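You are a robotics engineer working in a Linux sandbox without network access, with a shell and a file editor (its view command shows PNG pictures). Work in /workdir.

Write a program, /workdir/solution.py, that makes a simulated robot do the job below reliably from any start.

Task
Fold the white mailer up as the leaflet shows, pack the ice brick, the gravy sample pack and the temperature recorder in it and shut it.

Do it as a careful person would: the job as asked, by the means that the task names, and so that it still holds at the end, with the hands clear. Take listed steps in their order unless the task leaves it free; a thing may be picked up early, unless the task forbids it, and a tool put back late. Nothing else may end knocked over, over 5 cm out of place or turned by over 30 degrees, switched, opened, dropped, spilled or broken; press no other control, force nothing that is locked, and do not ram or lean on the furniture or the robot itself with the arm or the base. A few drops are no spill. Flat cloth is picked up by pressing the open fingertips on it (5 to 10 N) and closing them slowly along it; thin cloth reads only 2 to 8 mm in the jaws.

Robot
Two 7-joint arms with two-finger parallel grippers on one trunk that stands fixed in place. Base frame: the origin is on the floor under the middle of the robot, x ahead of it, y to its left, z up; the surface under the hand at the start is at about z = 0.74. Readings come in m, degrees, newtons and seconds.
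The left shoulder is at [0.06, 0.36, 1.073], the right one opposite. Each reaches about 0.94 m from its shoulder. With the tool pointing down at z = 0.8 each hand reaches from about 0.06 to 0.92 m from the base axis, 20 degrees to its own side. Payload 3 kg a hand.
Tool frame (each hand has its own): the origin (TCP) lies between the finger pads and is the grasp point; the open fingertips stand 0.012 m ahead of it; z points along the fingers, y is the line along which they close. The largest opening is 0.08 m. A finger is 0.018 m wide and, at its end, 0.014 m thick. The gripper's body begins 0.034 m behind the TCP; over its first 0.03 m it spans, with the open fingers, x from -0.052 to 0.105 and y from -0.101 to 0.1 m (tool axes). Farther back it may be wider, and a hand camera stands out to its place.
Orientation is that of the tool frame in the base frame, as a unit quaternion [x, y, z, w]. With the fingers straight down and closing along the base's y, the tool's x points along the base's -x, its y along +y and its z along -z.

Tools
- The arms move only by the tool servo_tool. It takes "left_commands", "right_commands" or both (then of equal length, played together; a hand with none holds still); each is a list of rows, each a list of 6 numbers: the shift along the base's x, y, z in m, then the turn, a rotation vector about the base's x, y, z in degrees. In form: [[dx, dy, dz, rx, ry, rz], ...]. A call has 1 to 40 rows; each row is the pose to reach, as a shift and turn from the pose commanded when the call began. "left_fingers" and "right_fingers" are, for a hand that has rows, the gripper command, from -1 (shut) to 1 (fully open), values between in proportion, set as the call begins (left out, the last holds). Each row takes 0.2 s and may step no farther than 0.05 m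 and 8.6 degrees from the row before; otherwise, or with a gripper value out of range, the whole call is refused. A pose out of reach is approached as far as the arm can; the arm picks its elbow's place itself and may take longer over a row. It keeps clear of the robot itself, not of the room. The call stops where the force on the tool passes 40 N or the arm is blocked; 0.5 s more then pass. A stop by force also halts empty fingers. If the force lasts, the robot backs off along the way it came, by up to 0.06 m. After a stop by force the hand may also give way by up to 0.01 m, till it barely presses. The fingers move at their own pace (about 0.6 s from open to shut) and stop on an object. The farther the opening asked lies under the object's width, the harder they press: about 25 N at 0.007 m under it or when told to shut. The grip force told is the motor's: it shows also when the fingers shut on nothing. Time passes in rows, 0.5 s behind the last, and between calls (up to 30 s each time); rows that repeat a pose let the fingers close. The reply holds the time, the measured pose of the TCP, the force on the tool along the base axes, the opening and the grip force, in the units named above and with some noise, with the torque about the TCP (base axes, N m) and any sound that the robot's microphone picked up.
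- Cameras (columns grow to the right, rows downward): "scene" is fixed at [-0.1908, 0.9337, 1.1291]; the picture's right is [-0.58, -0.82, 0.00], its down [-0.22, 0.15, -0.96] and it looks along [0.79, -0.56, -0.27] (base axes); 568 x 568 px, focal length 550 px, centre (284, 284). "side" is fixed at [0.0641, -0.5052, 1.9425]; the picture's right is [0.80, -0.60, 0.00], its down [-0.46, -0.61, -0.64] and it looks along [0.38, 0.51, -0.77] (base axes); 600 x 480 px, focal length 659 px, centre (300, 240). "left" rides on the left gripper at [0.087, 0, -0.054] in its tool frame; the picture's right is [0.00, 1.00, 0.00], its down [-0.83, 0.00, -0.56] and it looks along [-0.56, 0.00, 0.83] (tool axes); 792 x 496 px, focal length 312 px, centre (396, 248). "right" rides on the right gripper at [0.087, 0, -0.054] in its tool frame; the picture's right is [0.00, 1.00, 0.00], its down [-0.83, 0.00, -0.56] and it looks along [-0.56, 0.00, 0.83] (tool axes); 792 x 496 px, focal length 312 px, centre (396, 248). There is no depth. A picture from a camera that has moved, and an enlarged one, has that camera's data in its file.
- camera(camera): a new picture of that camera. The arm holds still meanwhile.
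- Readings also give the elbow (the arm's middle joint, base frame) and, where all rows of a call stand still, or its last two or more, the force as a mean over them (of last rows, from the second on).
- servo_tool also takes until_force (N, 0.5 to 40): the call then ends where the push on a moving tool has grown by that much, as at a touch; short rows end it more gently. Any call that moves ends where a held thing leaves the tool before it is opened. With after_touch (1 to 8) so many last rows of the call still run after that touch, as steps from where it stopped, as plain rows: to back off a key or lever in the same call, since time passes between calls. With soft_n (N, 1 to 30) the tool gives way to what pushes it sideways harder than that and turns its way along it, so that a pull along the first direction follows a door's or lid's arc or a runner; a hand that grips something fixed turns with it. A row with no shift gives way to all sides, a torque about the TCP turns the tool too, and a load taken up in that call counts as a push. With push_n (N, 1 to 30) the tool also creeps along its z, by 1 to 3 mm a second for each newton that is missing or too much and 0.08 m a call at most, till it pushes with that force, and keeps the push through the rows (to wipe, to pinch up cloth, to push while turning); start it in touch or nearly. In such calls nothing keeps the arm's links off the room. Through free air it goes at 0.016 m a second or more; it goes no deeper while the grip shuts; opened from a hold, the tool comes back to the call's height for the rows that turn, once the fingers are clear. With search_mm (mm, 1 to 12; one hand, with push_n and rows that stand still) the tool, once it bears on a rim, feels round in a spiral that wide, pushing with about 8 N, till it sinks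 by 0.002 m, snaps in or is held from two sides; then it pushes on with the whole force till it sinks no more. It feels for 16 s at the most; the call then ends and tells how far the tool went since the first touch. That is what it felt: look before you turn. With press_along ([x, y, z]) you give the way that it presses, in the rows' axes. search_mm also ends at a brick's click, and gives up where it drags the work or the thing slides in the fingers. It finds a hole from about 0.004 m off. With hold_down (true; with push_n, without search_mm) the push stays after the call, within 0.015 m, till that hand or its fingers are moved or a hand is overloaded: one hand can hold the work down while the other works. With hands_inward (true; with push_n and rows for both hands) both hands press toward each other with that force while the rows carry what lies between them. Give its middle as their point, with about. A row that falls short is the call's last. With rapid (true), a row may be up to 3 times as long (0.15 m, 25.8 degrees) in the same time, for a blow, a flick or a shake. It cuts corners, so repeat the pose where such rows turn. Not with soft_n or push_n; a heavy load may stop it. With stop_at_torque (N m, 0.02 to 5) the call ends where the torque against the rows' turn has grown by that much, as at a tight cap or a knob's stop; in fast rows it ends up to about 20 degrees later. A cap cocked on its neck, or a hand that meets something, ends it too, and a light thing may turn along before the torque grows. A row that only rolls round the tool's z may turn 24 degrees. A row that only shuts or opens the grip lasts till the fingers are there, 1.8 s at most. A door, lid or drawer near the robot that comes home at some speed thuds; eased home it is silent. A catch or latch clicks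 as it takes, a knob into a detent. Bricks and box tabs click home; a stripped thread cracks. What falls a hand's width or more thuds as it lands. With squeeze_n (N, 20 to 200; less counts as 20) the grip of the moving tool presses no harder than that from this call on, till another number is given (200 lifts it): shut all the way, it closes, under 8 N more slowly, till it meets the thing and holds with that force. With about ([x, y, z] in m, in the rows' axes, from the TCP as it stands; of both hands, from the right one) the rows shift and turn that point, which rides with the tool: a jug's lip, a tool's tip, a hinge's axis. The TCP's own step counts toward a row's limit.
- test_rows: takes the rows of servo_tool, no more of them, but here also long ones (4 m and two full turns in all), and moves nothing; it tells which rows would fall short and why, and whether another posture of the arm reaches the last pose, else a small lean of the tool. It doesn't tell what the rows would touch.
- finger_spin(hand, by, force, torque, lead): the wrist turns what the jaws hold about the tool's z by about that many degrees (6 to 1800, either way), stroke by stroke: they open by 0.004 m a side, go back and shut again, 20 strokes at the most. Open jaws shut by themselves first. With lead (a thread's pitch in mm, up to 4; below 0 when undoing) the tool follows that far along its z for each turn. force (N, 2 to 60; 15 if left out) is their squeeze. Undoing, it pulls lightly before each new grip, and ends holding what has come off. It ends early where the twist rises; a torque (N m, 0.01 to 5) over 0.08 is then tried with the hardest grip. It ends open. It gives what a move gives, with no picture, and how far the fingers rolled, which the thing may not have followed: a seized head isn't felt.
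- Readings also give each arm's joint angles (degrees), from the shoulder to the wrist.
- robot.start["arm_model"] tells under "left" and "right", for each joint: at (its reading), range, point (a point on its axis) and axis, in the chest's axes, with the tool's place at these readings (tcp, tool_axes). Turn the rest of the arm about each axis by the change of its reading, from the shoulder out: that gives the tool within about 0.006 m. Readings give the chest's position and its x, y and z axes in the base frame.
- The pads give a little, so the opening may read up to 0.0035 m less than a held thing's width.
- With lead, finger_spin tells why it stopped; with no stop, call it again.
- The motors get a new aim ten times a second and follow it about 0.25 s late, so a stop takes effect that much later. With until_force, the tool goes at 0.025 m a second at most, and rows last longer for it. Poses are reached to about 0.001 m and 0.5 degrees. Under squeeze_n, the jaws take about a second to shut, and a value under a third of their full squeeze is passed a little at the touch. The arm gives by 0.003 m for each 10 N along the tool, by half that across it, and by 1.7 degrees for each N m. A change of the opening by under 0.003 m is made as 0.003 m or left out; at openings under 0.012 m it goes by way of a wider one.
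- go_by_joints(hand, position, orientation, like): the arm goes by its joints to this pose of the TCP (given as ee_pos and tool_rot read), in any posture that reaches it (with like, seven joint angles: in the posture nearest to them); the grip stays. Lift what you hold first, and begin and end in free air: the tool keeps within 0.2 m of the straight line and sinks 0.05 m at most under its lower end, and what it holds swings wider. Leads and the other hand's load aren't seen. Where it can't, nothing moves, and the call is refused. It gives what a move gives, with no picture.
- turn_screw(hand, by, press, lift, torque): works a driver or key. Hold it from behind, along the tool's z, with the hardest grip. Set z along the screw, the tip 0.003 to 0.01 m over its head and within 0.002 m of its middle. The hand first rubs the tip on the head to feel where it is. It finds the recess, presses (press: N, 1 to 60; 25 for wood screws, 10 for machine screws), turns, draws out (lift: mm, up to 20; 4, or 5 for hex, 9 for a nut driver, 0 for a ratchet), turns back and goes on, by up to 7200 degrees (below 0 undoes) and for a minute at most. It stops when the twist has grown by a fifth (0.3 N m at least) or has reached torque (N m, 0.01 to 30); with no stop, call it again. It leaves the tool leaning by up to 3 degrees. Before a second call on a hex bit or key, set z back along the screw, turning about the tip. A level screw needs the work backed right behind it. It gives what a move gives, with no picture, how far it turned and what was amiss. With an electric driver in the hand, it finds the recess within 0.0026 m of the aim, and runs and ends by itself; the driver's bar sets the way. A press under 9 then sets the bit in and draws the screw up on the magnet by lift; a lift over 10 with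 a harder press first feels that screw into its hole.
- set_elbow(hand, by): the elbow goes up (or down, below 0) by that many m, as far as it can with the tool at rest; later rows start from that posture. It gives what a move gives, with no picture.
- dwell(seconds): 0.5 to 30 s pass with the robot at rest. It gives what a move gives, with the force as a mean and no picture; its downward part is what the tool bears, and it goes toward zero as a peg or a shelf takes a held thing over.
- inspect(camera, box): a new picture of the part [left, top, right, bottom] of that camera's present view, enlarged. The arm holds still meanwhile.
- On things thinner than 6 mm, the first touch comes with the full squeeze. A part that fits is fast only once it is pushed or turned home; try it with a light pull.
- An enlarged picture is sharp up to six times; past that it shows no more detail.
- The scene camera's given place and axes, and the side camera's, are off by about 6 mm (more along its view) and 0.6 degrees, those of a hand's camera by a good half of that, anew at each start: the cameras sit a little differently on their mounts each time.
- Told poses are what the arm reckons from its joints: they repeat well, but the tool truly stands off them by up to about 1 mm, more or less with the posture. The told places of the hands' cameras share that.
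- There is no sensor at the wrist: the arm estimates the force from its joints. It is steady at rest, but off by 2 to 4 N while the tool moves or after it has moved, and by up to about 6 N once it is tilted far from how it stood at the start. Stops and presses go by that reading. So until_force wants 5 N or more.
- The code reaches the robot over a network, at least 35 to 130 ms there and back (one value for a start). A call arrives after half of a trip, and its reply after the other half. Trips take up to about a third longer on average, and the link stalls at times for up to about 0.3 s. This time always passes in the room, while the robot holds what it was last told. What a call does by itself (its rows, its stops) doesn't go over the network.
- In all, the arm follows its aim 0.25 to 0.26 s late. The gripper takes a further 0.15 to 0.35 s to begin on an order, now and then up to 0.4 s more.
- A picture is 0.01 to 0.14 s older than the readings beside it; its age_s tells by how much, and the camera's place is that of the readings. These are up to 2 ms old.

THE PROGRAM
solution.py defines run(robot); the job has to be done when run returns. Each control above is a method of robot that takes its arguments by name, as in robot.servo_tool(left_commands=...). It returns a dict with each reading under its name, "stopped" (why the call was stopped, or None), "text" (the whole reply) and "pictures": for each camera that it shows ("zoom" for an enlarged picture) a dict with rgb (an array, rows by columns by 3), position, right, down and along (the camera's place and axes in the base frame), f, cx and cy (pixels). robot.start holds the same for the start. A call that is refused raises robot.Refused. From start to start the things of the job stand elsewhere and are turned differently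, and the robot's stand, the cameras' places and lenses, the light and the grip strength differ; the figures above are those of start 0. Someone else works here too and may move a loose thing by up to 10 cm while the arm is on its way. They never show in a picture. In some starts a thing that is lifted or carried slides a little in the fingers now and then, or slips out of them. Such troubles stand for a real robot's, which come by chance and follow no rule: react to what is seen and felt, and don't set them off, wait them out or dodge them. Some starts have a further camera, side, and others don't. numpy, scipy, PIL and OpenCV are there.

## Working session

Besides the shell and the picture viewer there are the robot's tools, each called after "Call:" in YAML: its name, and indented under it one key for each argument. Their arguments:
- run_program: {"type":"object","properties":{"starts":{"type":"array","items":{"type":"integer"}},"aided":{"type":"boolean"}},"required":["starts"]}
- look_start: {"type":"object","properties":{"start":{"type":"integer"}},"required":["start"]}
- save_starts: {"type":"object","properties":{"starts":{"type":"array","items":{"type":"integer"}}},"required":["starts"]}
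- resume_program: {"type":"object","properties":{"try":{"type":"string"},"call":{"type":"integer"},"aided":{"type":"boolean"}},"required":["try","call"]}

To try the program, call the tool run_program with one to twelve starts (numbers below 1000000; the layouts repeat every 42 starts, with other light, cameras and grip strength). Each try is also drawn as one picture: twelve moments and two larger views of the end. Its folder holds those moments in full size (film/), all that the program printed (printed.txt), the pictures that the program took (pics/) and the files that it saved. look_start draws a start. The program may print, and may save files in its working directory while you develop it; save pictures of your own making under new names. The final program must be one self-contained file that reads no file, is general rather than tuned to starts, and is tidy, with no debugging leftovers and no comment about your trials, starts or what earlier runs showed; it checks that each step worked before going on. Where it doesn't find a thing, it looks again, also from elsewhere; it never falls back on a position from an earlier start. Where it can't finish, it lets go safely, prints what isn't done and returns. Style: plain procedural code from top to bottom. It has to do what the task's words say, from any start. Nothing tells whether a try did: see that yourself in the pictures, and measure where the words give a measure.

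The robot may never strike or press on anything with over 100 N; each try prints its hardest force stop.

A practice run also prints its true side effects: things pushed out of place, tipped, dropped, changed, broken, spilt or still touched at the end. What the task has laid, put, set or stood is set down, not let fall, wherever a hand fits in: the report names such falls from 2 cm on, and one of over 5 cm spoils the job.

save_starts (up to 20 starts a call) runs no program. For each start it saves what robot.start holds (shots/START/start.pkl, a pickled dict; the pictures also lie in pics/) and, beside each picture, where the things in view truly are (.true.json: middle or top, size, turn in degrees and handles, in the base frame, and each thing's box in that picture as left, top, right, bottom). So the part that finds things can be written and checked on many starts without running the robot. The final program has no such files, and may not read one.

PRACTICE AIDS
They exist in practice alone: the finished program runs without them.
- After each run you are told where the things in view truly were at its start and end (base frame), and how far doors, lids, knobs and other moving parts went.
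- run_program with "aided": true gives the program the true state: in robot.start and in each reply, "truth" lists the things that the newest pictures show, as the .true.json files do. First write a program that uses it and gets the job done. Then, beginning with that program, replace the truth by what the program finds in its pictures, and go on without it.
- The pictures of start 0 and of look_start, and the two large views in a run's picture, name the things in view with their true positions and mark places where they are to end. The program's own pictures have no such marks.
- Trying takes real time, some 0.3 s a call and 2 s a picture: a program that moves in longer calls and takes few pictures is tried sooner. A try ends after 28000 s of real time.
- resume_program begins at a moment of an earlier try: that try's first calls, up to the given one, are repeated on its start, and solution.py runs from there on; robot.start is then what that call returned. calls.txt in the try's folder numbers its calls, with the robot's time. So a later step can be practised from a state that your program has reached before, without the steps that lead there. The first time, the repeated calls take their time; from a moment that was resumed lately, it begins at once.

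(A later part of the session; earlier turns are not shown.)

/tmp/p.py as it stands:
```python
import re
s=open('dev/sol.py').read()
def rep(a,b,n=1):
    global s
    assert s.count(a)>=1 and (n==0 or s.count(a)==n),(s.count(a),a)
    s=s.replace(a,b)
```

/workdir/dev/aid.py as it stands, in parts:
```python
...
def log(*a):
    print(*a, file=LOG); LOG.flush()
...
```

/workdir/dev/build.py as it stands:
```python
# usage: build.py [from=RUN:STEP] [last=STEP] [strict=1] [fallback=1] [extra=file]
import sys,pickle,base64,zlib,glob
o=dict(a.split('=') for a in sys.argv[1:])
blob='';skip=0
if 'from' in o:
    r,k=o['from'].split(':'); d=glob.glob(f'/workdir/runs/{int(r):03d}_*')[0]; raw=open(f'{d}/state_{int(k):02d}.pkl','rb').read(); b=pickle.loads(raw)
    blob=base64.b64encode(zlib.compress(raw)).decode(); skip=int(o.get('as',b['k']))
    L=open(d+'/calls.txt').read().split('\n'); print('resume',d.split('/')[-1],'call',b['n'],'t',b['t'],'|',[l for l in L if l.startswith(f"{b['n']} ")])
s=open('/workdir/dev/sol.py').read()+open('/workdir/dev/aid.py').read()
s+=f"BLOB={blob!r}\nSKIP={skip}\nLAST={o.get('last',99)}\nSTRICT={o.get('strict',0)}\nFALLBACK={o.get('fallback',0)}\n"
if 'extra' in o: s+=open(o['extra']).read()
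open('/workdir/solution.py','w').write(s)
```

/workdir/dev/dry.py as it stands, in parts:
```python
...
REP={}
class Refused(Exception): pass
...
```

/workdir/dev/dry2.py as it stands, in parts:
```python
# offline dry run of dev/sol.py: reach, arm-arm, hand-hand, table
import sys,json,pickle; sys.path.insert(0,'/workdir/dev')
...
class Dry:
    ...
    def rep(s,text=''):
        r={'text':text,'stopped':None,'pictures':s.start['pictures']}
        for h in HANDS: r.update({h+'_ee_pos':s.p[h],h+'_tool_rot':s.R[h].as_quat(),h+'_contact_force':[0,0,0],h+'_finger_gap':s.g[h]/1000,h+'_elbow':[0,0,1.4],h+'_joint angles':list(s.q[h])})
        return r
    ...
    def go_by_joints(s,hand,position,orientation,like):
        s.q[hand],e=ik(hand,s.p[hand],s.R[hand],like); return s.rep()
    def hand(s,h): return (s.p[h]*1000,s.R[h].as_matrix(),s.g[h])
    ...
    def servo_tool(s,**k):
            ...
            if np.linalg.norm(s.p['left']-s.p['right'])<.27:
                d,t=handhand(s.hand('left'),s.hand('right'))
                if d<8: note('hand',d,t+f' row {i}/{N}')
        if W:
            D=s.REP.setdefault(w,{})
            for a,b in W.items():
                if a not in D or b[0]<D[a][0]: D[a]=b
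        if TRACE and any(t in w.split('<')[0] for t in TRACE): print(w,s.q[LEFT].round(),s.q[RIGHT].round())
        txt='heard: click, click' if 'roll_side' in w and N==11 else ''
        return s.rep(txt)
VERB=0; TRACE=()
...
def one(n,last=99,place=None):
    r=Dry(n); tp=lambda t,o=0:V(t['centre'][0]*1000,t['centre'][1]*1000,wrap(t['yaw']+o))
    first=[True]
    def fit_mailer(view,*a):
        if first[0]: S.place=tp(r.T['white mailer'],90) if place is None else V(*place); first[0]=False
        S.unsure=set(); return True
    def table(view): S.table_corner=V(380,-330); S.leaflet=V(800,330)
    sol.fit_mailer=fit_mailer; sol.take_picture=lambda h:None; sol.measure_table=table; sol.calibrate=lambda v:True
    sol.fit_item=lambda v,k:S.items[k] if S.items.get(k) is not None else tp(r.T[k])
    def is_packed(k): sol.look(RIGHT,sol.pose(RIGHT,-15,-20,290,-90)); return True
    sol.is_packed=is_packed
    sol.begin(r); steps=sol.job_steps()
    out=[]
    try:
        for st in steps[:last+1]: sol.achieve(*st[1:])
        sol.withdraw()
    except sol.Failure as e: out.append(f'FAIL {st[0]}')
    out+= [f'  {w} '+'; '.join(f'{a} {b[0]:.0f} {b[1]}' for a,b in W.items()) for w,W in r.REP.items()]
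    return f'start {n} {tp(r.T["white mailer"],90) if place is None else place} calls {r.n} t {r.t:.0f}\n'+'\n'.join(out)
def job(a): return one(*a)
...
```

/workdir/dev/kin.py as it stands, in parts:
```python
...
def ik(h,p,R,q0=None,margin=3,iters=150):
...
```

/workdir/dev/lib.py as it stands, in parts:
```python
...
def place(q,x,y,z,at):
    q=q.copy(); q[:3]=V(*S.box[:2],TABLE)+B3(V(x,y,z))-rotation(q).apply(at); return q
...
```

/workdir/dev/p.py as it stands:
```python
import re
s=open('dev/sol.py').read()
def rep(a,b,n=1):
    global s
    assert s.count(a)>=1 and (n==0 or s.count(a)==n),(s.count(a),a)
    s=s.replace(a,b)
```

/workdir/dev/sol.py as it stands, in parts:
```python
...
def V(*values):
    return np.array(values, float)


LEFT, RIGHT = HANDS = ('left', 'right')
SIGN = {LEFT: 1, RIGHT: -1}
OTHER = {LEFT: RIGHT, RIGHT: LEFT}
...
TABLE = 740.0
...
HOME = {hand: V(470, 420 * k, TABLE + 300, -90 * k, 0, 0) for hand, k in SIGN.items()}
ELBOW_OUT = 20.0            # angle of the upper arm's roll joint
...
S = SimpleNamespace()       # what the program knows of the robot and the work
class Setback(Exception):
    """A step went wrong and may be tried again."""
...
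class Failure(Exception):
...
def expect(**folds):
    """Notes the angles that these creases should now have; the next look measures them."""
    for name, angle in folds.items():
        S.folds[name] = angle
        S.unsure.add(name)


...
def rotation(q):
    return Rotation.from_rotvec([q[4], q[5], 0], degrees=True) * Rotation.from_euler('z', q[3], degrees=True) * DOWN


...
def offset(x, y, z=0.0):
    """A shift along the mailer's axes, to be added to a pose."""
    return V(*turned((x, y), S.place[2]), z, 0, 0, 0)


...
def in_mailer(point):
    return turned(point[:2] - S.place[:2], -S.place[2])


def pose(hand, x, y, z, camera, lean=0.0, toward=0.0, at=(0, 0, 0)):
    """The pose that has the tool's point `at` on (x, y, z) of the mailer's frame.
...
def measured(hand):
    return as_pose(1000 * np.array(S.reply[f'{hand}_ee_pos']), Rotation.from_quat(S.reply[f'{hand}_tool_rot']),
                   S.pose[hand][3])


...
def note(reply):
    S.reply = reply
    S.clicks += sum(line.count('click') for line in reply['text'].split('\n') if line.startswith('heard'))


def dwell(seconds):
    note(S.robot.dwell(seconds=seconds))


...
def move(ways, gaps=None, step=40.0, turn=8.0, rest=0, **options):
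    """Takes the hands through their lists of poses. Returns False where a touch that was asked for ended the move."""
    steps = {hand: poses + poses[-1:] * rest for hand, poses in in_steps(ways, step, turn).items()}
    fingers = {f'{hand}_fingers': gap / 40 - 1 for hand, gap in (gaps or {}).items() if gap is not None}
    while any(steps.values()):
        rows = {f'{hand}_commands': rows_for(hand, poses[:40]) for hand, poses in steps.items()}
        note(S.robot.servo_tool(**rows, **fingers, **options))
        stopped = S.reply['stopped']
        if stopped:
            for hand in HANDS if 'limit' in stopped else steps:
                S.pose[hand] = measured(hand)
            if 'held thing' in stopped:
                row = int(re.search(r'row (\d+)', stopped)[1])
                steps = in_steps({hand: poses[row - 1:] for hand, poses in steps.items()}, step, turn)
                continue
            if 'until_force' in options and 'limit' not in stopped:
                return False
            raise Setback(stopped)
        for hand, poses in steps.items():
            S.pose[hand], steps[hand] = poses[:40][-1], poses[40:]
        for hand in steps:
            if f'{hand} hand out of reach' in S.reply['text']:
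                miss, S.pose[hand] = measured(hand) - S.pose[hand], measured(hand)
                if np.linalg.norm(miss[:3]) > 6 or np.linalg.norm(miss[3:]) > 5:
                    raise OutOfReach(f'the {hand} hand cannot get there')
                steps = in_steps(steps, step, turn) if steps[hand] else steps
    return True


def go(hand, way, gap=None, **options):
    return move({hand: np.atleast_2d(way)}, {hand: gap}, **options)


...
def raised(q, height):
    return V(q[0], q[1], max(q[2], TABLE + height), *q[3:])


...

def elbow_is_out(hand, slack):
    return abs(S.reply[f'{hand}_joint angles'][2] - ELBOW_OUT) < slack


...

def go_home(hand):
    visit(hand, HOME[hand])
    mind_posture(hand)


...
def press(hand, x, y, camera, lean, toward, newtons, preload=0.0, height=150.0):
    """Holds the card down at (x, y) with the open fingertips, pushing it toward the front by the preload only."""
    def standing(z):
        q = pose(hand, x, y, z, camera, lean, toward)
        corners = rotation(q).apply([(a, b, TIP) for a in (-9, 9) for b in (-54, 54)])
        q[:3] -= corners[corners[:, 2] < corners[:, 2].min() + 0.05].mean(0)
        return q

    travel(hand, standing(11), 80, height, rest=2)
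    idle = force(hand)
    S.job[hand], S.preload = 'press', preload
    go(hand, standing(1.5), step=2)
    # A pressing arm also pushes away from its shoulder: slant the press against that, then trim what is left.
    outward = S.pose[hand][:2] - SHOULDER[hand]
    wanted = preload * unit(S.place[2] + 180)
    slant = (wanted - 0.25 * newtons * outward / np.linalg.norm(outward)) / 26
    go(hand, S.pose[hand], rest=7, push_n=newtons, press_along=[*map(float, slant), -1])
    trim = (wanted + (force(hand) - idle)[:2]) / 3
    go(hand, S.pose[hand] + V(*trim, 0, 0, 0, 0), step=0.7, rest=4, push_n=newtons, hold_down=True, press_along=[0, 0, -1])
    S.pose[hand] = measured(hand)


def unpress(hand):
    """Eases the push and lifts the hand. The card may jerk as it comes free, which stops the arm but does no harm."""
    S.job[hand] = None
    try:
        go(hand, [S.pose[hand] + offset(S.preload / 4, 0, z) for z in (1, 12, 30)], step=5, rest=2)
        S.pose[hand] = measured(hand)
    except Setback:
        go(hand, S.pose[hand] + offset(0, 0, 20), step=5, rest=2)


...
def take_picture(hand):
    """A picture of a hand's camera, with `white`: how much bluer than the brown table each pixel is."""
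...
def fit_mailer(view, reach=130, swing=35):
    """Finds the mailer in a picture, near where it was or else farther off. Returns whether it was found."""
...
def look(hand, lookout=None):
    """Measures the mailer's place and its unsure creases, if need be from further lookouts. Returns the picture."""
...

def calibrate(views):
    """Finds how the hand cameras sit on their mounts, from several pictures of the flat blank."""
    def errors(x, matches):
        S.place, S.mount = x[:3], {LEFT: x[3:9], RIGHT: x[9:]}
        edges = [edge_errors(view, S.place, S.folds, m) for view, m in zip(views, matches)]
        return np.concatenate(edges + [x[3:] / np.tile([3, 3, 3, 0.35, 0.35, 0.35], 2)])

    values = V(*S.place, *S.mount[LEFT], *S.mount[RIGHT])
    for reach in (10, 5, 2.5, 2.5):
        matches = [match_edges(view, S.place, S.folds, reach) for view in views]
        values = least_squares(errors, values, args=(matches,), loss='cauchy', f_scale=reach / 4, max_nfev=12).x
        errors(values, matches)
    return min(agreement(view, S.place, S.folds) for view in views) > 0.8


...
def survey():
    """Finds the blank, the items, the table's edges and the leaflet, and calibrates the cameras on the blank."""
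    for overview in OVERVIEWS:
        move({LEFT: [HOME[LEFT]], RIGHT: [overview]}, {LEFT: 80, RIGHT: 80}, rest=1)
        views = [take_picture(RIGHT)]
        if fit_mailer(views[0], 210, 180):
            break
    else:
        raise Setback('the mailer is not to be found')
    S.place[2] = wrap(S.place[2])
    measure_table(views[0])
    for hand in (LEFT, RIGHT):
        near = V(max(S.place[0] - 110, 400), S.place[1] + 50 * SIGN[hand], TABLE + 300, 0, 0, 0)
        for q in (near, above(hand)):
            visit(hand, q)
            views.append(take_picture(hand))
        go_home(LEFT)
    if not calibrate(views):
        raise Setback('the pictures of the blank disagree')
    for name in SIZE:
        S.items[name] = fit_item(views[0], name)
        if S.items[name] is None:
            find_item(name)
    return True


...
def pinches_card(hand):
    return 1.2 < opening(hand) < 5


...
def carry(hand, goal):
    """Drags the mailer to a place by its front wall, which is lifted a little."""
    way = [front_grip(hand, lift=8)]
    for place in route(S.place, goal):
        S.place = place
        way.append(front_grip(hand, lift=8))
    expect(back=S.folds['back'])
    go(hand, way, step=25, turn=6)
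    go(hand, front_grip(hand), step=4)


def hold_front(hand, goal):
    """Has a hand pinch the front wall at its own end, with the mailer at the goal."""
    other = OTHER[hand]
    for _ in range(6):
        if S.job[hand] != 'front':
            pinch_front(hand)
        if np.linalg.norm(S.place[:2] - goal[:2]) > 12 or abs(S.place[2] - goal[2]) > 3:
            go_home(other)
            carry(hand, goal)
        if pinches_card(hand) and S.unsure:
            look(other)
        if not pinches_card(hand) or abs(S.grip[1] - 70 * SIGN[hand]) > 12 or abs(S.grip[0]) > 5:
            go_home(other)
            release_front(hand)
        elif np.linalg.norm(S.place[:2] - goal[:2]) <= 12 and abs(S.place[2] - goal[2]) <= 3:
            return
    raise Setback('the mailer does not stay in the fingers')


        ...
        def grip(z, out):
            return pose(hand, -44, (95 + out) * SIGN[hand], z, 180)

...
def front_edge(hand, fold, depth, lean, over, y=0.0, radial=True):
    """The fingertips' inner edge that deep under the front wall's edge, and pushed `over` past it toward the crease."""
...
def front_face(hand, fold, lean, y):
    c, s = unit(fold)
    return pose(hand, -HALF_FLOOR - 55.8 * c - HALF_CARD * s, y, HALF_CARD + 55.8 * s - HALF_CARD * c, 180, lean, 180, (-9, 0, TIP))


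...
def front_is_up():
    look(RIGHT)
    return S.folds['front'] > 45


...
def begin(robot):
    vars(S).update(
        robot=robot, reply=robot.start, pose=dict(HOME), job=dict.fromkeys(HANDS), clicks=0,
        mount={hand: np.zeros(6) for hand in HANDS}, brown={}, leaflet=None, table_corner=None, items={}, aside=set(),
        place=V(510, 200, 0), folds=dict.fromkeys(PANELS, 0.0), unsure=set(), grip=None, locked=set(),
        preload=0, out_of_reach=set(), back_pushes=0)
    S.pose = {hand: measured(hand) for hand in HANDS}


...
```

```bash
cd /workdir && cat > /tmp/e.py <<'EOF'
exec(open('/workdir/dev/p.py').read())
a=s.index('def elbow_is_out(hand, slack):'); b=s.index('def go_home(hand):')
s=s[:a]+'''def elbow_error(hand):
    return ELBOW_OUT - S.reply[f'{hand}_joint angles'][2]


def mind_posture(hand):
    """With the tool in free air, swings the elbow to a little outside the arm's plane, which leaves the other arm room."""
    q = S.pose[hand]
    for _ in range(4):
        like, error = np.array(S.reply[f'{hand}_joint angles'], float), elbow_error(hand)
        if abs(error) < 8:
            break
        if abs(error) > 75:
            like[1] *= np.cos(np.radians(like[2]))
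        else:
            error = np.clip(error, -30, 30)
        like[[0, 2]] += -error, error
        try:
            note(S.robot.go_by_joints(hand=hand, position=(q[:3] / 1000).tolist(), orientation=rotation(q).as_quat().tolist(),
                                      like=like.tolist()))
        except S.robot.Refused:
            break


'''+s[b:]
rep("""    go(hand, way, step=25, turn=6)
""","""    go(hand, way, step=25, turn=6)
    if abs(elbow_error(hand)) <= 75:
        mind_posture(hand)
""")
rep("""        if pinches_card(hand) and S.unsure:
            look(other)
        if not pinches_card(hand) or abs(S.grip[1] - 70 * SIGN[hand]) > 12 or abs(S.grip[0]) > 5:
""","""        sound = pinches_card(hand) and abs(elbow_error(hand)) < 40
        if sound and S.unsure:
            look(other)
        if not sound or abs(S.grip[1] - 70 * SIGN[hand]) > 12 or abs(S.grip[0]) > 5:
""")
open('dev/sol.py','w').write(s)
s=open('dev/dry2.py').read()
rep("""        s.q[hand],e=ik(hand,s.p[hand],s.R[hand],like); return s.rep()""","""        q,e=ik(hand,s.p[hand],s.R[hand],like)
        if e>1e-3: raise Refused()
        s.q[hand]=q; return s.rep()""")
rep("for w,W in r.REP.items()]","for w,W in r.REP.items() if CARD or not all('card' in a for a in W)][:7]")
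rep("VERB=0;","CARD=0; VERB=0;")
open('dev/dry2.py','w').write(s)
EOF
python3 /tmp/e.py; python3 dev/dry2.py 99 3 0 4 7| cut -c1-190; python3 dev/build.py strict=1 fallback=1
```

```text
start 3 [541. 143.  64.] calls 281 t 848
  roll_side:1261 hand 8 body2/wrist row 14/15
start 0 [456. 249.   0.] calls 308 t 903
  roll_side:1261 hand 8 body2/wrist row 14/15
start 4 [382. 284.  18.] calls 308 t 908
  survey:752 arm -15 j6/l7 row 10/12 [ -26.  -22.   17.  146.    8.   56. -104.] [ 38.  28.  28.  87. -14.  68.  68.]
  roll_side:1261 hand 8 body2/wrist row 14/15
start 7 [543. 179. -98.] calls 298 t 877
  roll_side:1261 hand 8 body2/wrist row 14/15
```

```bash
cd /workdir && cat > /tmp/e.py <<'EOF'
exec(open('/workdir/dev/p.py').read())
rep("""        near = V(max(S.place[0] - 110, 400), S.place[1] + 50 * SIGN[hand], TABLE + 300, 0, 0, 0)
""","""        near = V(max(S.place[0] - 110, 400), S.place[1] + 50 if hand == LEFT else min(S.place[1] - 50, 150), TABLE + 300, 0, 0, 0)
""")
open('dev/sol.py','w').write(s)
EOF
python3 /tmp/e.py; python3 dev/build.py strict=1 fallback=1
cat > dev/sum.sh <<'EOF'
#!/bin/bash
# summary of a run's log: stage lines, checks, vision, stops
for d in "$@"; do echo "--- $d"; grep -E '^(==|V |CAL|P |CHECK.*FAIL|WITHDRAW|EXIT|END|Trace|  File|[A-Z][a-zA-Z]*Error)|STOP|!!|REFUSED|heard|SHORT' /workdir/runs/$d/log.txt | sed -E 's/ after call/ #/; s/ tilt0//; s/ moved\[[^]]*\]//; s/ [0-9]+s at/ at/; s/ j\[[^]]*\]//g' | cut -c1-${W:-200}; done
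EOF
chmod +x dev/sum.sh
```

```text
(no output)
```

Call:
run_program:
  starts: [0]
  aided: true

```text
start 0: the program ran to its end; ended at 195 s after 92 calls; force stops 0; side effects: none; picture: runs/074_start0/film.png
truly, at the start (base frame, m): white mailer middle [0.456, 0.249, 0.741], turned -90.0 degrees; ice brick middle [0.724, -0.153, 0.748], turned 23.0 degrees; white mailer inside top [0.46, 0.249, 0.743], turned -90.0 degrees; gravy sample pack middle [0.674, -0.015, 0.748], turned -146.0 degrees; temperature recorder middle [0.45, -0.114, 0.748], turned -122.0 degrees; white mailer left outer wall middle [0.455, 0.382, 0.741], turned to -0.0 degrees (shut 90.0, open 0.0); white mailer left wall top middle [0.455, 0.42, 0.741], turned to 0.0 degrees (shut 90.0, open 0.0); white mailer left front ear middle [0.363, 0.37, 0.741], turned to -0.0 degrees (shut 90.0, open 0.0); white mailer left back ear middle [0.547, 0.37, 0.741], turned to 0.0 degrees (shut 90.0, open 0.0); white mailer front wall middle [0.362, 0.248, 0.741], turned to -0.0 degrees (shut 90.0, open 0.0); white mailer left inner wall middle [0.455, 0.457, 0.741], turned to 0.0 degrees (shut 90.0, open 0.0); white mailer back wall middle [0.549, 0.249, 0.741], turned to -0.0 degrees (shut 90.0, open 0.0); white mailer left lid wing middle [0.641, 0.362, 0.741], turned to 0.0 degrees (shut 90.0, open 0.0); white mailer right inner wall middle [0.457, 0.041, 0.741], turned to 0.0 degrees (shut 90.0, open 0.0); white mailer lid middle [0.641, 0.249, 0.741], turned to -0.0 degrees (shut 90.0, open 0.0); white mailer right outer wall middle [0.456, 0.116, 0.741], turned to -0.0 degrees (shut 90.0, open 0.0)
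truly, at the end (base frame, m): white mailer middle [0.453, 0.249, 0.741], turned -90.0 degrees; ice brick middle [0.45, -0.25, 0.748], turned 0.0 degrees; white mailer inside top [0.457, 0.249, 0.743], turned -90.0 degrees; gravy sample pack middle [0.727, -0.25, 0.748], turned -180.0 degrees; temperature recorder middle [0.588, -0.25, 0.748], turned -180.0 degrees; white mailer right wall top middle [0.454, 0.078, 0.742], turned to -0.0 degrees (shut 90.0, open 0.0); white mailer left wall top middle [0.453, 0.42, 0.742], turned to -0.0 degrees (shut 90.0, open 0.0); white mailer right inner wall middle [0.454, 0.041, 0.742], turned to -0.0 degrees (shut 90.0, open 0.0); white mailer left inner wall middle [0.452, 0.457, 0.742], turned to -0.0 degrees (shut 90.0, open 0.0); white mailer left outer wall middle [0.453, 0.382, 0.742], turned to 0.0 degrees (shut 90.0, open 0.0); white mailer right outer wall middle [0.454, 0.116, 0.742], turned to 0.0 degrees (shut 90.0, open 0.0); white mailer left back ear middle [0.545, 0.371, 0.742], turned to 0.0 degrees (shut 90.0, open 0.0); white mailer right back ear middle [0.546, 0.128, 0.742], turned to 0.0 degrees (shut 90.0, open 0.0); white mailer right front ear middle [0.362, 0.127, 0.742], turned to 0.0 degrees (shut 90.0, open 0.0); white mailer left front ear middle [0.361, 0.37, 0.742], turned to 0.0 degrees (shut 90.0, open 0.0); white mailer left lid wing middle [0.638, 0.362, 0.742], turned to 0.0 degrees (shut 90.0, open 0.0)
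truly, parts that move: white mailer left outer wall turns from 90 (shut) to 0 (open) degrees: -0 at the start, -0 to -0 on the way, 0 at the end; white mailer left wall top turns from 90 (shut) to 0 (open) degrees: 0 at the start, 0 to 0 on the way, -0 at the end; white mailer left front ear turns from 90 (shut) to 0 (open) degrees: -0 at the start, -0 to -0 on the way, 0 at the end; white mailer left back ear turns from 90 (shut) to 0 (open) degrees: 0 at the start, 0 to 0 on the way, 0 at the end; white mailer front wall turns from 90 (shut) to 0 (open) degrees: -0 at the start, -0.1 to 1.6 on the way, 1.6 at the end; white mailer left inner wall turns from 90 (shut) to 0 (open) degrees: 0 at the start, 0 to 0 on the way, -0 at the end; white mailer back wall turns from 90 (shut) to 0 (open) degrees: -0 at the start, -0 to -0 on the way, 0 at the end; white mailer left lid wing turns from 90 (shut) to 0 (open) degrees: 0 at the start, 0 to 0 on the way, 0 at the end
Setback: the fingers met something over the gravy sample pack
```

```bash
cd /workdir && grep -B6 -A8 WITHDRAW runs/074_start0/log.txt | cut -c1-220;  grep -A60 '== 2' runs/074_start0/log.txt | cut -c1-170 | sed -E 's/<raise_front:[0-9]+//' | head -36; grep go_by runs/074_start0/log.txt | head -12 | cut -c1-150
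```

```text
 #35 68s servo set_down:811<move_aside:837 r4 m[130.3 -499.5 89.6] F[-1. -0.5 0.3] g48.4 j[6,22,5,130,-4,28,14]
 #36 71s servo find_item:716<pick:790 r10 m[220.8 -265. 95.5] F[0.6 -2.5 1.4] g80.1 j[19,45,13,88,-12,48,1]
 #37 71s camer take_picture:470<find_item:717
I gravy sample pack [674.1 -15.7  34.2] err[ 0.1 -0.7  0.2]
 #38 73s servo pick:793<move_aside:830 r3 m[218.3 -265.1 42.8] F[0.3 -3.3 2. ] g80.1 j[20,51,12,87,-13,44,2]
 #39 75s servo pick:794<move_aside:830 r6 m[218.6 -264.8 28.6] F[0.2 0.1 2.9] g80.1 j[20,52,12,86,-13,43,2] STOP stopped in row 6 (right hand): the force on the tool changed by as much as was asked; the commanded pose no
WITHDRAW Setback('the fingers met something over the gravy sample pack')
 #40 77s servo withdraw:404<withdraw:1565 l5 m[15.1 171.1 299.7] F[-0.9 -0.9 -1. ] g80.1 j[-21,-22,13,146,5,56,-103]
 #41 77s servo withdraw:406<withdraw:1565 l1 m[15.1 171.1 299.7] F[-1. -0.9 -0.9] g80.1 j[-21,-22,13,146,5,56,-103]
 #42 79s servo withdraw:404<withdraw:1565 r5 m[217.8 -265.7 29. ] F[-0.6 0.2 1.3] g80.1 j[20,52,11,87,-13,42,2]
 #43 81s servo withdraw:406<withdraw:1565 r6 m[218.5 -266.2 118.6] F[-1. -1. 1.8] g80.1 j[19,42,13,89,-11,50,1]
 #44 85s servo go_home:349<withdraw:407 r18 m[12.4 -669.9 299.3] F[-0.9 -0.6 0.6] g80.1 j[-5,-21,-4,146,-2,54,-97]
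 #45 86s go_by mind_posture:342<go_home:350 r [-22, -22, 13, 146, 6, 55, -103] e[0. -0.2 0. ] 
 #46 91s servo find_item:716<pick:790 r20 m[218. -264.7 95.6] F[-0.5 -3.1 1. ] g80.1 j[8,48,26,88,-25,50,9]
 #47 91s camer take_picture:470<find_item:717
== 2 raise_front () after call 57 t=108.7
 #58 113s servo look:632 r19 m[8.9 -175.1 300.3] F[-1.2 -1.8 0.2] g80.1 j[2,14,48,111,-12,60,-35]
 #59 115s go_by mind_posture:342<look:634 r [26, 10, 22, 111, -4, 60, -40] e[-0.3 0.5 -0.2] 
 #60 115s camer take_picture:470<look:635
V r ok a0.99/309 0s at[455.5 248.2 0.2] moved[0.2 -0.5 0. ] err[-0.5 -0.8 0.2] tilt0
 #61 115s test_ can_reach:355<feasible:1040 ok
 #62 115s test_ can_reach:355<feasible:1041 ok
 #63 119s servo go_home:349<lift_front:1058 r15 m[11.9 -669. 300.2] F[-0.5 -0.3 1.1] g80.1 j[2,-21,-10,146,-5,56,-95]
 #64 120s go_by mind_posture:342<go_home:350 r [-21, -22, 12, 146, 5, 55, -102] e[0.5 0.1 0.2] 
 #65 124s servo lift_front:1059 l13 m[98.3 0.2 219.9] F[-0.6 -3.4 -0.9] g80.1 j[-10,25,23,102,-1,92,14]
 #66 128s servo press:366<lift_front:1060 l14 m[38.8 0.4 26.8] F[0.4 -3.1 2.7] g80.1 j[-9,38,20,117,-5,66,16]
 #67 130s servo press:369<lift_front:1060 l5 m[38.9 0.2 18.1] F[-1.2 -2.4 5.4] g80.1 j[-9,39,20,116,-6,65,16]
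 #68 132s servo press:374<lift_front:1060 l8 m[38.8 0.1 17.7] F[2.9 -1.5 32.2] g80.1 j[-8,38,20,117,-6,64,16]
 #69 134s servo press:376<lift_front:1060 l7 m[38.7 0.1 17.7] F[5. -3. 31.2] g80.1 j[-8,38,20,117,-6,64,16]
 #70 140s servo lift_front:1061 r23 m[-167.5 -0.8 50.1] F[-1.3 -1.5 1.4] g80.1 j[50,42,20,104,-24,36,85]
 #71 140s camer take_picture:470<lift_front:1063
V r ok a0.94/74 0s at[454.5 248.5 0.1] moved[-1. 0.3 -0.1] err[-1.5 -0.5 0.1] tilt0
 #72 142s servo lift_front:1068 r5 m[-144.2 -1.1 18.4] F[-1.7 -1.5 2.6] g40.0 j[50,47,18,100,-25,34,83]
 #73 144s servo lift_front:1069 r5 m[-144.4 -0.6 13. ] F[-2.3 -1. 2.4] g40.0 j[50,48,18,100,-25,34,83]
 #74 146s servo lift_front:1070 r9 m[-136.1 -0.5 12.9] F[-10.1 -4.9 2.8] g40.3 j[50,49,18,99,-25,35,82]
 #75 150s servo lift_front:1071 r16 m[-125. -0.2 41. ] F[-2.1 -0.7 3. ] g40.0 j[48,46,19,99,-24,37,80]
 #76 152s servo lift_front:1073 r7 m[-149.3 -0.6 52.1] F[-1.5 -1.3 1.9] g40.0 j[50,43,20,102,-23,37,83]
 #77 153s servo lift_front:1079 r4 m[-155.3 -48.3 36.3] F[-0.8 -1. 1.8] g40.0 j[46,39,20,113,-26,30,84]
 #78 156s servo lift_front:1080 r9 m[-142.7 -48.9 15.4] F[-0.4 -1.7 0.6] g40.0 j[47,42,18,111,-27,29,83]
 #79 163s servo lift_front:1084 r33 m[-55.6 -48.2 61.7] F[-2. -0.9 0. ] g40.0 j[62,38,-2,108,-49,29,103]
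 #80 169s dwell lift_front:1085
 #81 171s servo lift_front:1086 r5 m[-92.4 -47.8 62.6] F[-0.9 -2.1 1.1] g40.0 j[58,36,5,110,-40,30,96]
 #82 173s servo lift_front:1087 r6 m[-165.8 -1.1 50.6] F[-0.3 -0.9 2.6] g40.0 j[52,42,19,104,-23,36,84]
 #83 178s servo lift_front:1088 r23 m[13.9 -669.3 299.7] F[-1.5 -1.9 1.3] g40.0 j[19,-23,-27,145,-12,57,-89]
 #84 180s servo unpress:384<lift_front:1089 l10 m[35.1 0.9 37.2] F[0.4 -2.7 0.4] g80.1 j[-9,36,21,118,-4,66,15]
 #85 182s servo lift_front:1090 l5 m[98.3 -0.4 220.4] F[2.1 -2.7 0.3] g80.1 j[-9,25,22,102,0,92,14]
 #86 186s servo go_home:349<lift_front:1091 l16 m[15.4 171.2 300. ] F[0.6 -1.3 -2.5] g80.1 j[-19,-22,11,146,5,56,-102]
 #87 187s go_by mind_posture:342<go_home:350 l [-24, -22, 16, 146, 7, 56, -104] e[0.1 0. 0. ] 
 #88 188s go_by mind_posture:342<go_home:350 r [-6, -21, -2, 146, -1, 55, -98] e[0. -0.3 -0.1] 
 #89 190s go_by mind_posture:342<go_home:350 r [-22, -22, 13, 146, 6, 56, -103] e[0. 0.1 0.3] 
 #90 194s servo look:632<front_is_up:1096 r15 m[9.3 -174.7 299.4] F[-1.2 -2.2 0.7] g80.1 j[0,14,51,111,-13,60,-34]
 #8 17s go_by mind_posture:342<go_home:350 l [-10, -21, 2, 146, 1, 55, -99] e[-0.1 -0.2 -0.3] 
 #9 18s go_by mind_posture:342<go_home:350 l [-22, -22, 13, 146, 6, 56, -103] e[-0.1 -0.2 -0.2] 
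 #45 86s go_by mind_posture:342<go_home:350 r [-22, -22, 13, 146, 6, 55, -103] e[0. -0.2 0. ] 
 #59 115s go_by mind_posture:342<look:634 r [26, 10, 22, 111, -4, 60, -40] e[-0.3 0.5 -0.2] 
 #64 120s go_by mind_posture:342<go_home:350 r [-21, -22, 12, 146, 5, 55, -102] e[0.5 0.1 0.2] 
 #87 187s go_by mind_posture:342<go_home:350 l [-24, -22, 16, 146, 7, 56, -104] e[0.1 0. 0. ] 
 #88 188s go_by mind_posture:342<go_home:350 r [-6, -21, -2, 146, -1, 55, -98] e[0. -0.3 -0.1] 
 #89 190s go_by mind_posture:342<go_home:350 r [-22, -22, 13, 146, 6, 56, -103] e[0. 0.1 0.3] 
 #91 195s go_by mind_posture:342<look:634 r [26, 10, 22, 111, -4, 60, -40] e[0.4 0.1 0. ] 
```

```bash
cd /workdir && grep -n -A52 "^def lift_front" dev/sol.py | head -60
```

```text
1052:def lift_front(worker, most, x, camera, holder_lean):
1053-    """One hand holds the floor down. The other starts the front wall by friction, then gets under it and folds it over."""
1054-    holder = OTHER[worker]
1055-    ready, over = raised(front_edge(worker, 0, 0, 1.2, -30), 50), pose(holder, x + 60, 0, 220, camera, holder_lean, 0)
1056-    under_forearm = [ready + offset(0, -260, 150), ready + offset(0, -180), ready]
1057-    way_in = under_forearm if camera == 180 else [raised(ready, 250), ready]
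1058-    go_home(worker)
1059-    go(holder, over)
1060-    press(holder, x, 0, camera, holder_lean, 0, 29, preload=7)
1061-    go(worker, way_in, 80, rest=1)
1062-    held, start = S.place, S.folds['front']
1063-    if not fit_mailer(take_picture(worker)) or np.linalg.norm(S.place[:2] - held[:2]) > 10:
1064-        raise Setback('the mailer has moved')
1065-    expect(front=62)
1066-    if start < 8:
1067-        start = 6
1068-        go(worker, front_edge(worker, 0, -5, 1.2, -7), 40, step=10, rest=1)
1069-        go(worker, front_edge(worker, 0, 0.3, 1.2, -7), step=1.2)
1070-        go(worker, front_edge(worker, 0, 0.3, 1.2, 5.5), step=1.5)
1071-        go(worker, [front_edge(worker, a, 0.3 + 0.02 * a, 1.2, 5.5 + 0.02 * a)
1072-                    for a in (1.2, 2.5, 4, 6.5, 9, 12, 15, 18, 21, 24, 27)], rest=5)
1073-        go(worker, front_edge(worker, 26, 0.7, 1.2, -20), step=4)
1074-    y = 48 * SIGN[worker] if camera == 180 else 0      # passes the holding hand's camera
1075-
1076-    def lean(fold):
1077-        return 1.2 + most * np.interp(fold, (start, 70, 110), (0, 0.7, 1))
1078-
1079-    go(worker, [front_edge(worker, max(start, 15), 0, 1.2, -20, y)], 40, step=15)
1080-    go(worker, [front_edge(worker, start, 1.7, 1.2, -9, y), front_edge(worker, start, 5.7, 1.2, -6, y)], step=3)
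1081-    way = [front_edge(worker, start, 5.7, 1.2, over, y, False) for over in np.linspace(-5, 4, 6)]
1082-    way += [front_edge(worker, a, np.interp(a, (40, 70), (5.7, 13)), lean(a), np.interp(a, (40, 70), (4, 0)), y, False)
1083-            for a in np.linspace(start, 70, 17)]
1084-    go(worker, way + [front_face(worker, a, lean(a), y) for a in range(75, 111, 5)], rest=2)
1085-    dwell(6)
1086-    go(worker, [front_face(worker, a, lean(a), y) for a in range(110, 60, -10)])
1087-    go(worker, ready, step=15)
1088-    go(worker, way_in[::-1] + [HOME[worker]])
1089-    unpress(holder)
1090-    go(holder, over)
1091-    go_home(holder)
1092-    go_home(worker)
1093-
1094-
1095-def front_is_up():
1096-    look(RIGHT)
1097-    return S.folds['front'] > 45
1098-
1099-
1100-def crease_back():
1101-    """With the lid held down, flips the floor up by its front wall; laid back, the floor raises the back wall."""
1102-    def flipped(flip):
1103-        return front_grip(LEFT, np.interp(flip, (0, 15, 30, 45, 60, 75, 90, 100), (102, 97, 85, 70, 55, 38, 23, 15)), flip, 0,
1104-                          np.interp(flip, (0, 15, 45, 90), (0, 1.5, 2, 1.5)))
```

```bash
cd /workdir && cat > /tmp/e.py <<'EOF'
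exec(open('/workdir/dev/p.py').read())
a=s.index('def lift_front(worker'); b=s.index('def front_is_up():')
s=s[:a]+'''def curl_front(hand):
    """Feels for the table and the front wall's edge, and lifts that by friction, so that it stays a little way up."""
    def edge(fold, depth, over):
        return front_edge(hand, fold, depth, 1.2, over) + V(0, 0, table, 0, 0, 0)

    table = 0.0
    go(hand, edge(0, -5, -7), 40, step=10, rest=1)
    go(hand, edge(0, 1.6, -7), step=1.2, rest=2)
    table = (measured(hand) - edge(0, 0, -7))[2]
    for over in (6.3, 7.3, 8.3):
        go(hand, [edge(0, 0.4, -7), edge(0, 0.4, 5)], step=1.5, rest=1)
        S.place = S.place + offset(np.clip(in_mailer(measured(hand))[0] - in_mailer(edge(0, 0, 0))[0], -3, 3), 0)[:3]
        go(hand, [edge(a, 0.4 + 0.02 * a, over + 0.02 * a) for a in (0, 0, 1.2, 2.5, 4, 6.5, 9, 12, 15, 18, 21, 24, 27)], rest=5)
        held_up = np.linalg.norm((measured(hand) - S.pose[hand])[:3]) > 3
        go(hand, edge(26, 0.7, -20), step=4)
        if held_up:
            return table
        go(hand, edge(0, -4, -9), step=10)
        go(hand, edge(0, 0, -7), step=1.2)
    raise Setback('the front wall slips off the fingers')


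def lift_front(worker, most, x, camera, holder_lean):
    """One hand holds the floor down. The other starts the front wall, then gets under it and folds it over."""
    def edge(fold, depth, over, radial=False):
        return front_edge(worker, fold, depth, lean(fold), over, y, radial) + V(0, 0, table, 0, 0, 0)

    def lean(fold):
        return 1.2 + most * np.interp(fold, (start, 70, 110), (0, 0.7, 1))

    holder = OTHER[worker]
    ready, high = raised(front_edge(worker, 0, 0, 1.2, -30), 50), pose(holder, x + 60, 0, 220, camera, holder_lean, 0)
    under_forearm = [ready + offset(0, -260, 150), ready + offset(0, -180), ready]
    way_in = under_forearm if camera == 180 else [raised(ready, 250), ready]
    y = 48 * SIGN[worker] if camera == 180 else 0      # passes the holding hand's camera
    go_home(worker)
    go(holder, high)
    press(holder, x, 0, camera, holder_lean, 0, 29, preload=7)
    go(worker, way_in, 80, rest=1)
    check_unmoved(worker)
    start, table = S.folds['front'], 0.0
    expect(front=62)
    if start < 5:
        start, table = 6, curl_front(worker)
    go(worker, edge(start, 0, -25) + offset(0, 0, 15), 40, step=15)
    go(worker, [edge(start, 1.7, -9), edge(start, 5.7, -6)], step=3)
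    way = [edge(start, 5.7, over) for over in np.linspace(-5, 4, 6)]
    way += [edge(a, np.interp(a, (40, 70), (5.7, 13)), np.interp(a, (40, 70), (4, 0))) for a in np.linspace(start, 70, 17)]
    go(worker, way + [front_face(worker, a, lean(a), y) for a in range(75, 111, 5)], rest=2)
    dwell(6)
    go(worker, [front_face(worker, a, lean(a), y) for a in range(110, 60, -10)])
    go(worker, ready, step=15)
    go(worker, way_in[::-1] + [HOME[worker]])
    unpress(holder)
    go(holder, high)
    go_home(holder)
    go_home(worker)


'''+s[b:]
rep("def edge(fold, depth, over, radial=False):\n        return front_edge(worker, fold, depth, lean(fold), over, y, radial)","def edge(fold, depth, over):\n        return front_edge(worker, fold, depth, lean(fold), over, y, False)")
rep('''def calibrate(views):''','''def check_unmoved(hand):
    """Makes sure, from where the hand is, that the mailer still lies where it was last seen."""
    place = S.place
    if not fit_mailer(take_picture(hand)) or np.abs(S.place - place).max() > 4:
        raise Setback('the mailer has moved')
    S.place = place


def calibrate(views):''')
rep("""    S.job[hand], S.preload = 'press', preload
""","""    S.job[hand] = 'press'
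""")
rep("""    S.pose[hand] = measured(hand)


def unpress""","""    S.pose[hand] = measured(hand)
    S.easing = [V(*-wanted / 3, 1), V(*-(slant * 26 / 3 + trim), 10), V(*-(slant * 26 / 3 + trim), 30)]


def unpress""")
rep("[S.pose[hand] + offset(S.preload / 4, 0, z) for z in (1, 12, 30)]","[S.pose[hand] + V(*shift, 0, 0, 0) for shift in S.easing]")
rep("preload=0, out_of_reach","easing=[V(0, 0, 30)], out_of_reach")
open('dev/sol.py','w').write(s)
s=open('dev/dry2.py').read()
rep("        txt='heard","        if 'curl_front' in w and N==18: r=s.rep(); r[hs[0]+'_ee_pos']=s.p[hs[0]]+[0,0,.005]; return r\n        txt='heard")
open('dev/dry2.py','w').write(s)
EOF
python3 /tmp/e.py; python3 dev/dry2.py 2 3 0 19 7| cut -c1-190; python3 dev/build.py strict=1 fallback=1 from=74:2
```

```text
start 3 [541. 143.  64.] calls 43 t 110

start 0 [456. 249.   0.] calls 61 t 151

start 19 [529. 244. -23.] calls 61 t 147

start 7 [543. 179. -98.] calls 60 t 139

resume 074_start0 call 57 t 108.7 | ['57 108.7 s servo_tool']
```

Call:
resume_program:
  try: "074_start0"
  call: 57
  aided: true

```text
start 0: the program ran to its end; ended at 1204 s after 396 calls; force stops 0; side effects: none; picture: runs/075_start0/film.png
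truly, at the start (base frame, m): white mailer middle [0.456, 0.249, 0.741], turned -90.0 degrees; ice brick middle [0.724, -0.153, 0.748], turned 23.0 degrees; white mailer inside top [0.46, 0.249, 0.743], turned -90.0 degrees; gravy sample pack middle [0.674, -0.015, 0.748], turned -146.0 degrees; temperature recorder middle [0.45, -0.114, 0.748], turned -122.0 degrees; white mailer left outer wall middle [0.455, 0.382, 0.741], turned to -0.0 degrees (shut 90.0, open 0.0); white mailer left wall top middle [0.455, 0.42, 0.741], turned to 0.0 degrees (shut 90.0, open 0.0); white mailer left front ear middle [0.363, 0.37, 0.741], turned to -0.0 degrees (shut 90.0, open 0.0); white mailer left back ear middle [0.547, 0.37, 0.741], turned to 0.0 degrees (shut 90.0, open 0.0); white mailer front wall middle [0.362, 0.248, 0.741], turned to -0.0 degrees (shut 90.0, open 0.0); white mailer left inner wall middle [0.455, 0.457, 0.741], turned to 0.0 degrees (shut 90.0, open 0.0); white mailer back wall middle [0.549, 0.249, 0.741], turned to -0.0 degrees (shut 90.0, open 0.0); white mailer left lid wing middle [0.641, 0.362, 0.741], turned to 0.0 degrees (shut 90.0, open 0.0); white mailer right inner wall middle [0.457, 0.041, 0.741], turned to 0.0 degrees (shut 90.0, open 0.0); white mailer lid middle [0.641, 0.249, 0.741], turned to -0.0 degrees (shut 90.0, open 0.0); white mailer right outer wall middle [0.456, 0.116, 0.741], turned to -0.0 degrees (shut 90.0, open 0.0)
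truly, at the end (base frame, m): white mailer middle [0.553, 0.082, 0.741], turned -91.0 degrees; ice brick middle [0.556, 0.108, 0.751], turned 0.0 degrees; white mailer inside top [0.557, 0.082, 0.743], turned -91.0 degrees; gravy sample pack middle [0.557, 0.054, 0.751], turned 179.0 degrees; temperature recorder middle [0.557, 0.082, 0.768], turned 179.0 degrees; white mailer left wall top middle [0.555, 0.177, 0.811], turned to 88.4 degrees (shut 90.0, open 0.0); white mailer left front ear middle [0.522, 0.178, 0.775], turned to 89.5 degrees (shut 90.0, open 0.0); white mailer left outer wall middle [0.556, 0.18, 0.776], turned to 89.6 degrees (shut 90.0, open 0.0); white mailer left inner wall middle [0.555, 0.173, 0.777], turned to 91.0 degrees (shut 90.0, open 0.0); white mailer left lid wing middle [0.557, 0.167, 0.783], turned to 93.2 degrees (shut 90.0, open 0.0); white mailer left back ear middle [0.587, 0.176, 0.774], turned to 89.5 degrees (shut 90.0, open 0.0); white mailer lid middle [0.554, 0.082, 0.808], turned to 91.4 degrees (shut 90.0, open 0.0); white mailer front wall middle [0.494, 0.083, 0.776], turned to 89.4 degrees (shut 90.0, open 0.0); white mailer tuck flap middle [0.497, 0.083, 0.775], turned to 88.2 degrees (shut 90.0, open 0.0)
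truly, parts that move: white mailer left outer wall turns from 90 (shut) to 0 (open) degrees: -0 at the start, -0.8 to 90.4 on the way, 89.6 at the end; white mailer left wall top turns from 90 (shut) to 0 (open) degrees: 0 at the start, -0.4 to 99.5 on the way, 88.4 at the end; white mailer left front ear turns from 90 (shut) to 0 (open) degrees: -0 at the start, -0 to 146.7 on the way, 89.5 at the end; white mailer left back ear turns from 90 (shut) to 0 (open) degrees: 0 at the start, -53 to 140.9 on the way, 89.5 at the end; white mailer front wall turns from 90 (shut) to 0 (open) degrees: -0 at the start, -0.1 to 108.3 on the way, 89.4 at the end; white mailer left inner wall turns from 90 (shut) to 0 (open) degrees: 0 at the start, 0 to 101.9 on the way, 91 at the end; white mailer back wall turns from 90 (shut) to 0 (open) degrees: -0 at the start, -0 to 154.5 on the way, 90.9 at the end; white mailer left lid wing turns from 90 (shut) to 0 (open) degrees: 0 at the start, 0 to 156.6 on the way, 93.2 at the end
The mailer is folded, packed and shut.
```

```bash
cd /workdir; cp dev/sol.py dev/sol_075.py; W=170 dev/sum.sh 075_start0
```

```text
--- 075_start0
== 2 raise_front () # 57 t=0.0
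V r ok a0.99/315 at[455.2 247.8 0.2] err[-0.8 -1.2 0.2]
V r ok a0.95/74 at[454.5 248.2 0.1] err[-1.5 -0.8 0.1]
V r ok a1.00/306 at[454.9 248.3 0.2] err[-0.1 -0.7 0.2] front=61/62
== 3 crease_back () # 92 t=196.6
V l ok a1.00/311 at[455. 249.2 0.1] err[0. 0.2 0.1]
V r ok a1.00/234 at[520.4 159.5 -50. ] err[-0.6 -0.5 -0. ] back=0/0
V r ok a1.00/201 at[519.3 158.9 -50.2] err[-0.7 -0.1 -0.2] back=45/46 lid=1/-0
== 4 fold_back () # 128 t=277.8
V r ok a1.00/201 at[525. 139.9 -64.8] err[-1. -0.1 0.2] back=46/46
V r ok a0.99/249 at[525.7 139.4 -65.2] err[-0.3 -0.6 -0.2] front=60/60 back=46/47
V r ok a0.98/281 at[524.9 140.2 -65.5] err[-0.1 -0.8 -0.5] back=93/93 lid=-0/0 Lbe=-24 Rbe=-29/-28
== 5 fold_ears ('right',) # 166 t=386.2
V l ok a0.87/295 at[524.8 141.7 -65.6] err[-0.2 0.7 -0.6] Lbe?=-24/-28
V r ok a0.98/215 at[529.5 135.4 -0.1] err[-0.5 -0.6 -0.1] tilt1 back=87/88 Lbe?=-24/-28
V r ok a0.96/239 at[530.4 136.8 0. ] err[-0.6 0.8 0. ] tilt1 back=79/79 Lbe?=-24/-28 Rbe=76 Rfe=87/86
== 6 raise_side ('right',) # 198 t=473.5
V r ok a0.95/249 at[530.3 135.6 -0.2] err[-0.7 -0.4 -0.2] back=80/80 Ro=48 Rt=22 Ri=3
== 7 roll_side ('right',) # 209 t=505.1
 #232 595s servo roll_side:1298 r5 m[-4.4 -95.3 42.5] F[-1. -2.3 0.6] g9.1 STOP stopped in row 5 (right hand): the held thing left the tool; the commanded pose is now the
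 #238 607s servo roll_side:1299 r11 m[-4.6 -93.5 38.7] F[-2.6 -2.8 11.1] g10.7 heard: click, click
V r ok a0.89/174 at[529.2 135.6 -0.2] err[-0.8 -0.4 -0.2] back=88/88 Ro=92 Rt=94 Ri=90/93
== 8 fold_ears ('left',) # 244 t=619.7
V l ok a0.98/202 at[544. -29.7 -0.2] err[-1. 0.3 -0.2] back=89/88 Ro?=92/90 Rt?=94/86 Ri?=90/93
V l ok a0.91/200 at[545.1 -29.2 -0. ] err[0.1 -0.2 -0. ] back=90/90 Lbe=84 Lfe=88/88 Ro?=92/90 Rt?=94/86 Ri?=90/93
== 9 raise_side ('left',) # 276 t=702.6
V l ok a0.94/223 at[544.3 -28.3 -0.1] err[-0.7 1.7 -0.1] back=90/90 Lo=49 Lt=24 Li=2 Ro?=92/90 Rt?=94/86 Ri?=90/93
== 10 roll_side ('left',) # 291 t=737.5
 #306 801s servo roll_side:1298 l5 m[-4.1 93.7 44.4] F[2.4 -1.4 1.3] g10.4 heard: click, click
V l ok a0.97/150 at[544.9 -30.7 -0.2] err[-0.1 -0.7 -0.2] tilt1 back=90/89 Lo=88 Lt=-4 Li=77/90 Ro?=92/90 Rt?=94/86 Ri?=90/93
== 11 stand_for_packing () # 316 t=822.4
V l ok a0.98/144 at[544.7 80. -0.3] err[-1.3 -0. -0.3] tilt1 back=90/89 Li?=77/90 Ro?=92/90 Rt?=94/86 Ri?=90/93
V r VISIONFAIL a0.67/216 at[544.7 80. -0.3] err[-0.3 -1. -0.3] front=88/89 Ro?=92/90 Rt?=94/86 Ri?=90/93
== 12 pack ('ice brick',) # 328 t=847.5
V r ok a0.78/189 at[551.4 82.5 -2. ] err[0.4 0.5 0. ] Lt?=-4/89
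P ice brick True i[ 2.7 26.6 11.   2.   0. ] g[ 186.9 -326.3    8.     2.     0. ] t[  48. -331.    8.    2.    0.]
== 13 pack ('gravy sample pack',) # 344 t=881.8
V r ok a0.73/164 at[551.1 82.6 -1.9] err[0.1 0.6 0.1] Lt?=-4/89
P gravy sample pack True i[ 3.  26.5 11.   1.9  0. ] g[  4.8 -28.4  11.   -0.1   0. ] t[  47.9 -331.2    8.     1.9    0. ]
== 14 pack ('temperature recorder',) # 359 t=912.8
V r ok a0.71/164 at[551.1 82.5 -1.9] err[0.1 0.5 0.1] Lt?=-4/89
P temperature recorder True i[ 3.  26.6 11.   1.9  0. ] g[  4.8 -28.4  11.   -0.1   0. ] t[ 3.9 -0.4 28.  -0.1  0. ]
== 15 fold_tuck () # 374 t=942.9
V l ok a0.97/219 at[550.7 82.6 -2.1] err[-0.3 0.6 -0.1] Lt?=-4/89 Li?=77/90
V r ok a0.72/165 at[551.1 84.3 -2.2] err[0.1 2.3 -0.2] back=87/90 lid=3/1 Lt?=-4/89 Li?=77/91
V r ok a0.74/170 at[551. 83.6 -2. ] err[-0. 1.6 -0. ] lid=5/1 tuck=56/57 Lt?=-4/89 Li?=77/91
== 16 fold_wing ('right',) # 395 t=996.2
V r ok a0.76/167 at[550.7 83.7 -2.1] err[-0.3 1.7 -0.1] back=88/90 lid=4/1 Lt?=-4/89 Li?=77/91
V r ok a0.77/175 at[550.5 84.4 -2.1] err[-0.5 2.4 -0.1] lid=3/-0 Lt?=-4/89 Li?=77/92 Rw=92/93
== 17 fold_wing ('left',) # 405 t=1034.5
V r ok a0.76/224 at[550.6 82.4 -2. ] err[-0.4 0.4 -0. ] lid?=3/-0
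V l ok a0.90/153 at[551.7 81.6 -2.2] err[0.7 -1.4 -0.2] back=89/90 lid=2/-0 Rw?=92/100
V l ok a0.92/157 at[551.7 81. -2.2] err[0.7 -1. -0.2] lid=1/-1 Lw=92/93 Rw?=92/100
== 18 shut_lid () # 426 t=1104.7
V r ok a0.75/233 at[550.6 83. -1.9] err[-0.4 1. 0.1] back=88/90 lid=2/-1
V r VISIONFAIL a0.46/168 at[550.6 83. -1.9] err[-2.4 1. -0.9] back?=88/91 lid=90/91 tuck=89/88 Lt?=-4/88 Lw=91 Rw=91/93
WITHDRAW None
END 1203.5 453
```

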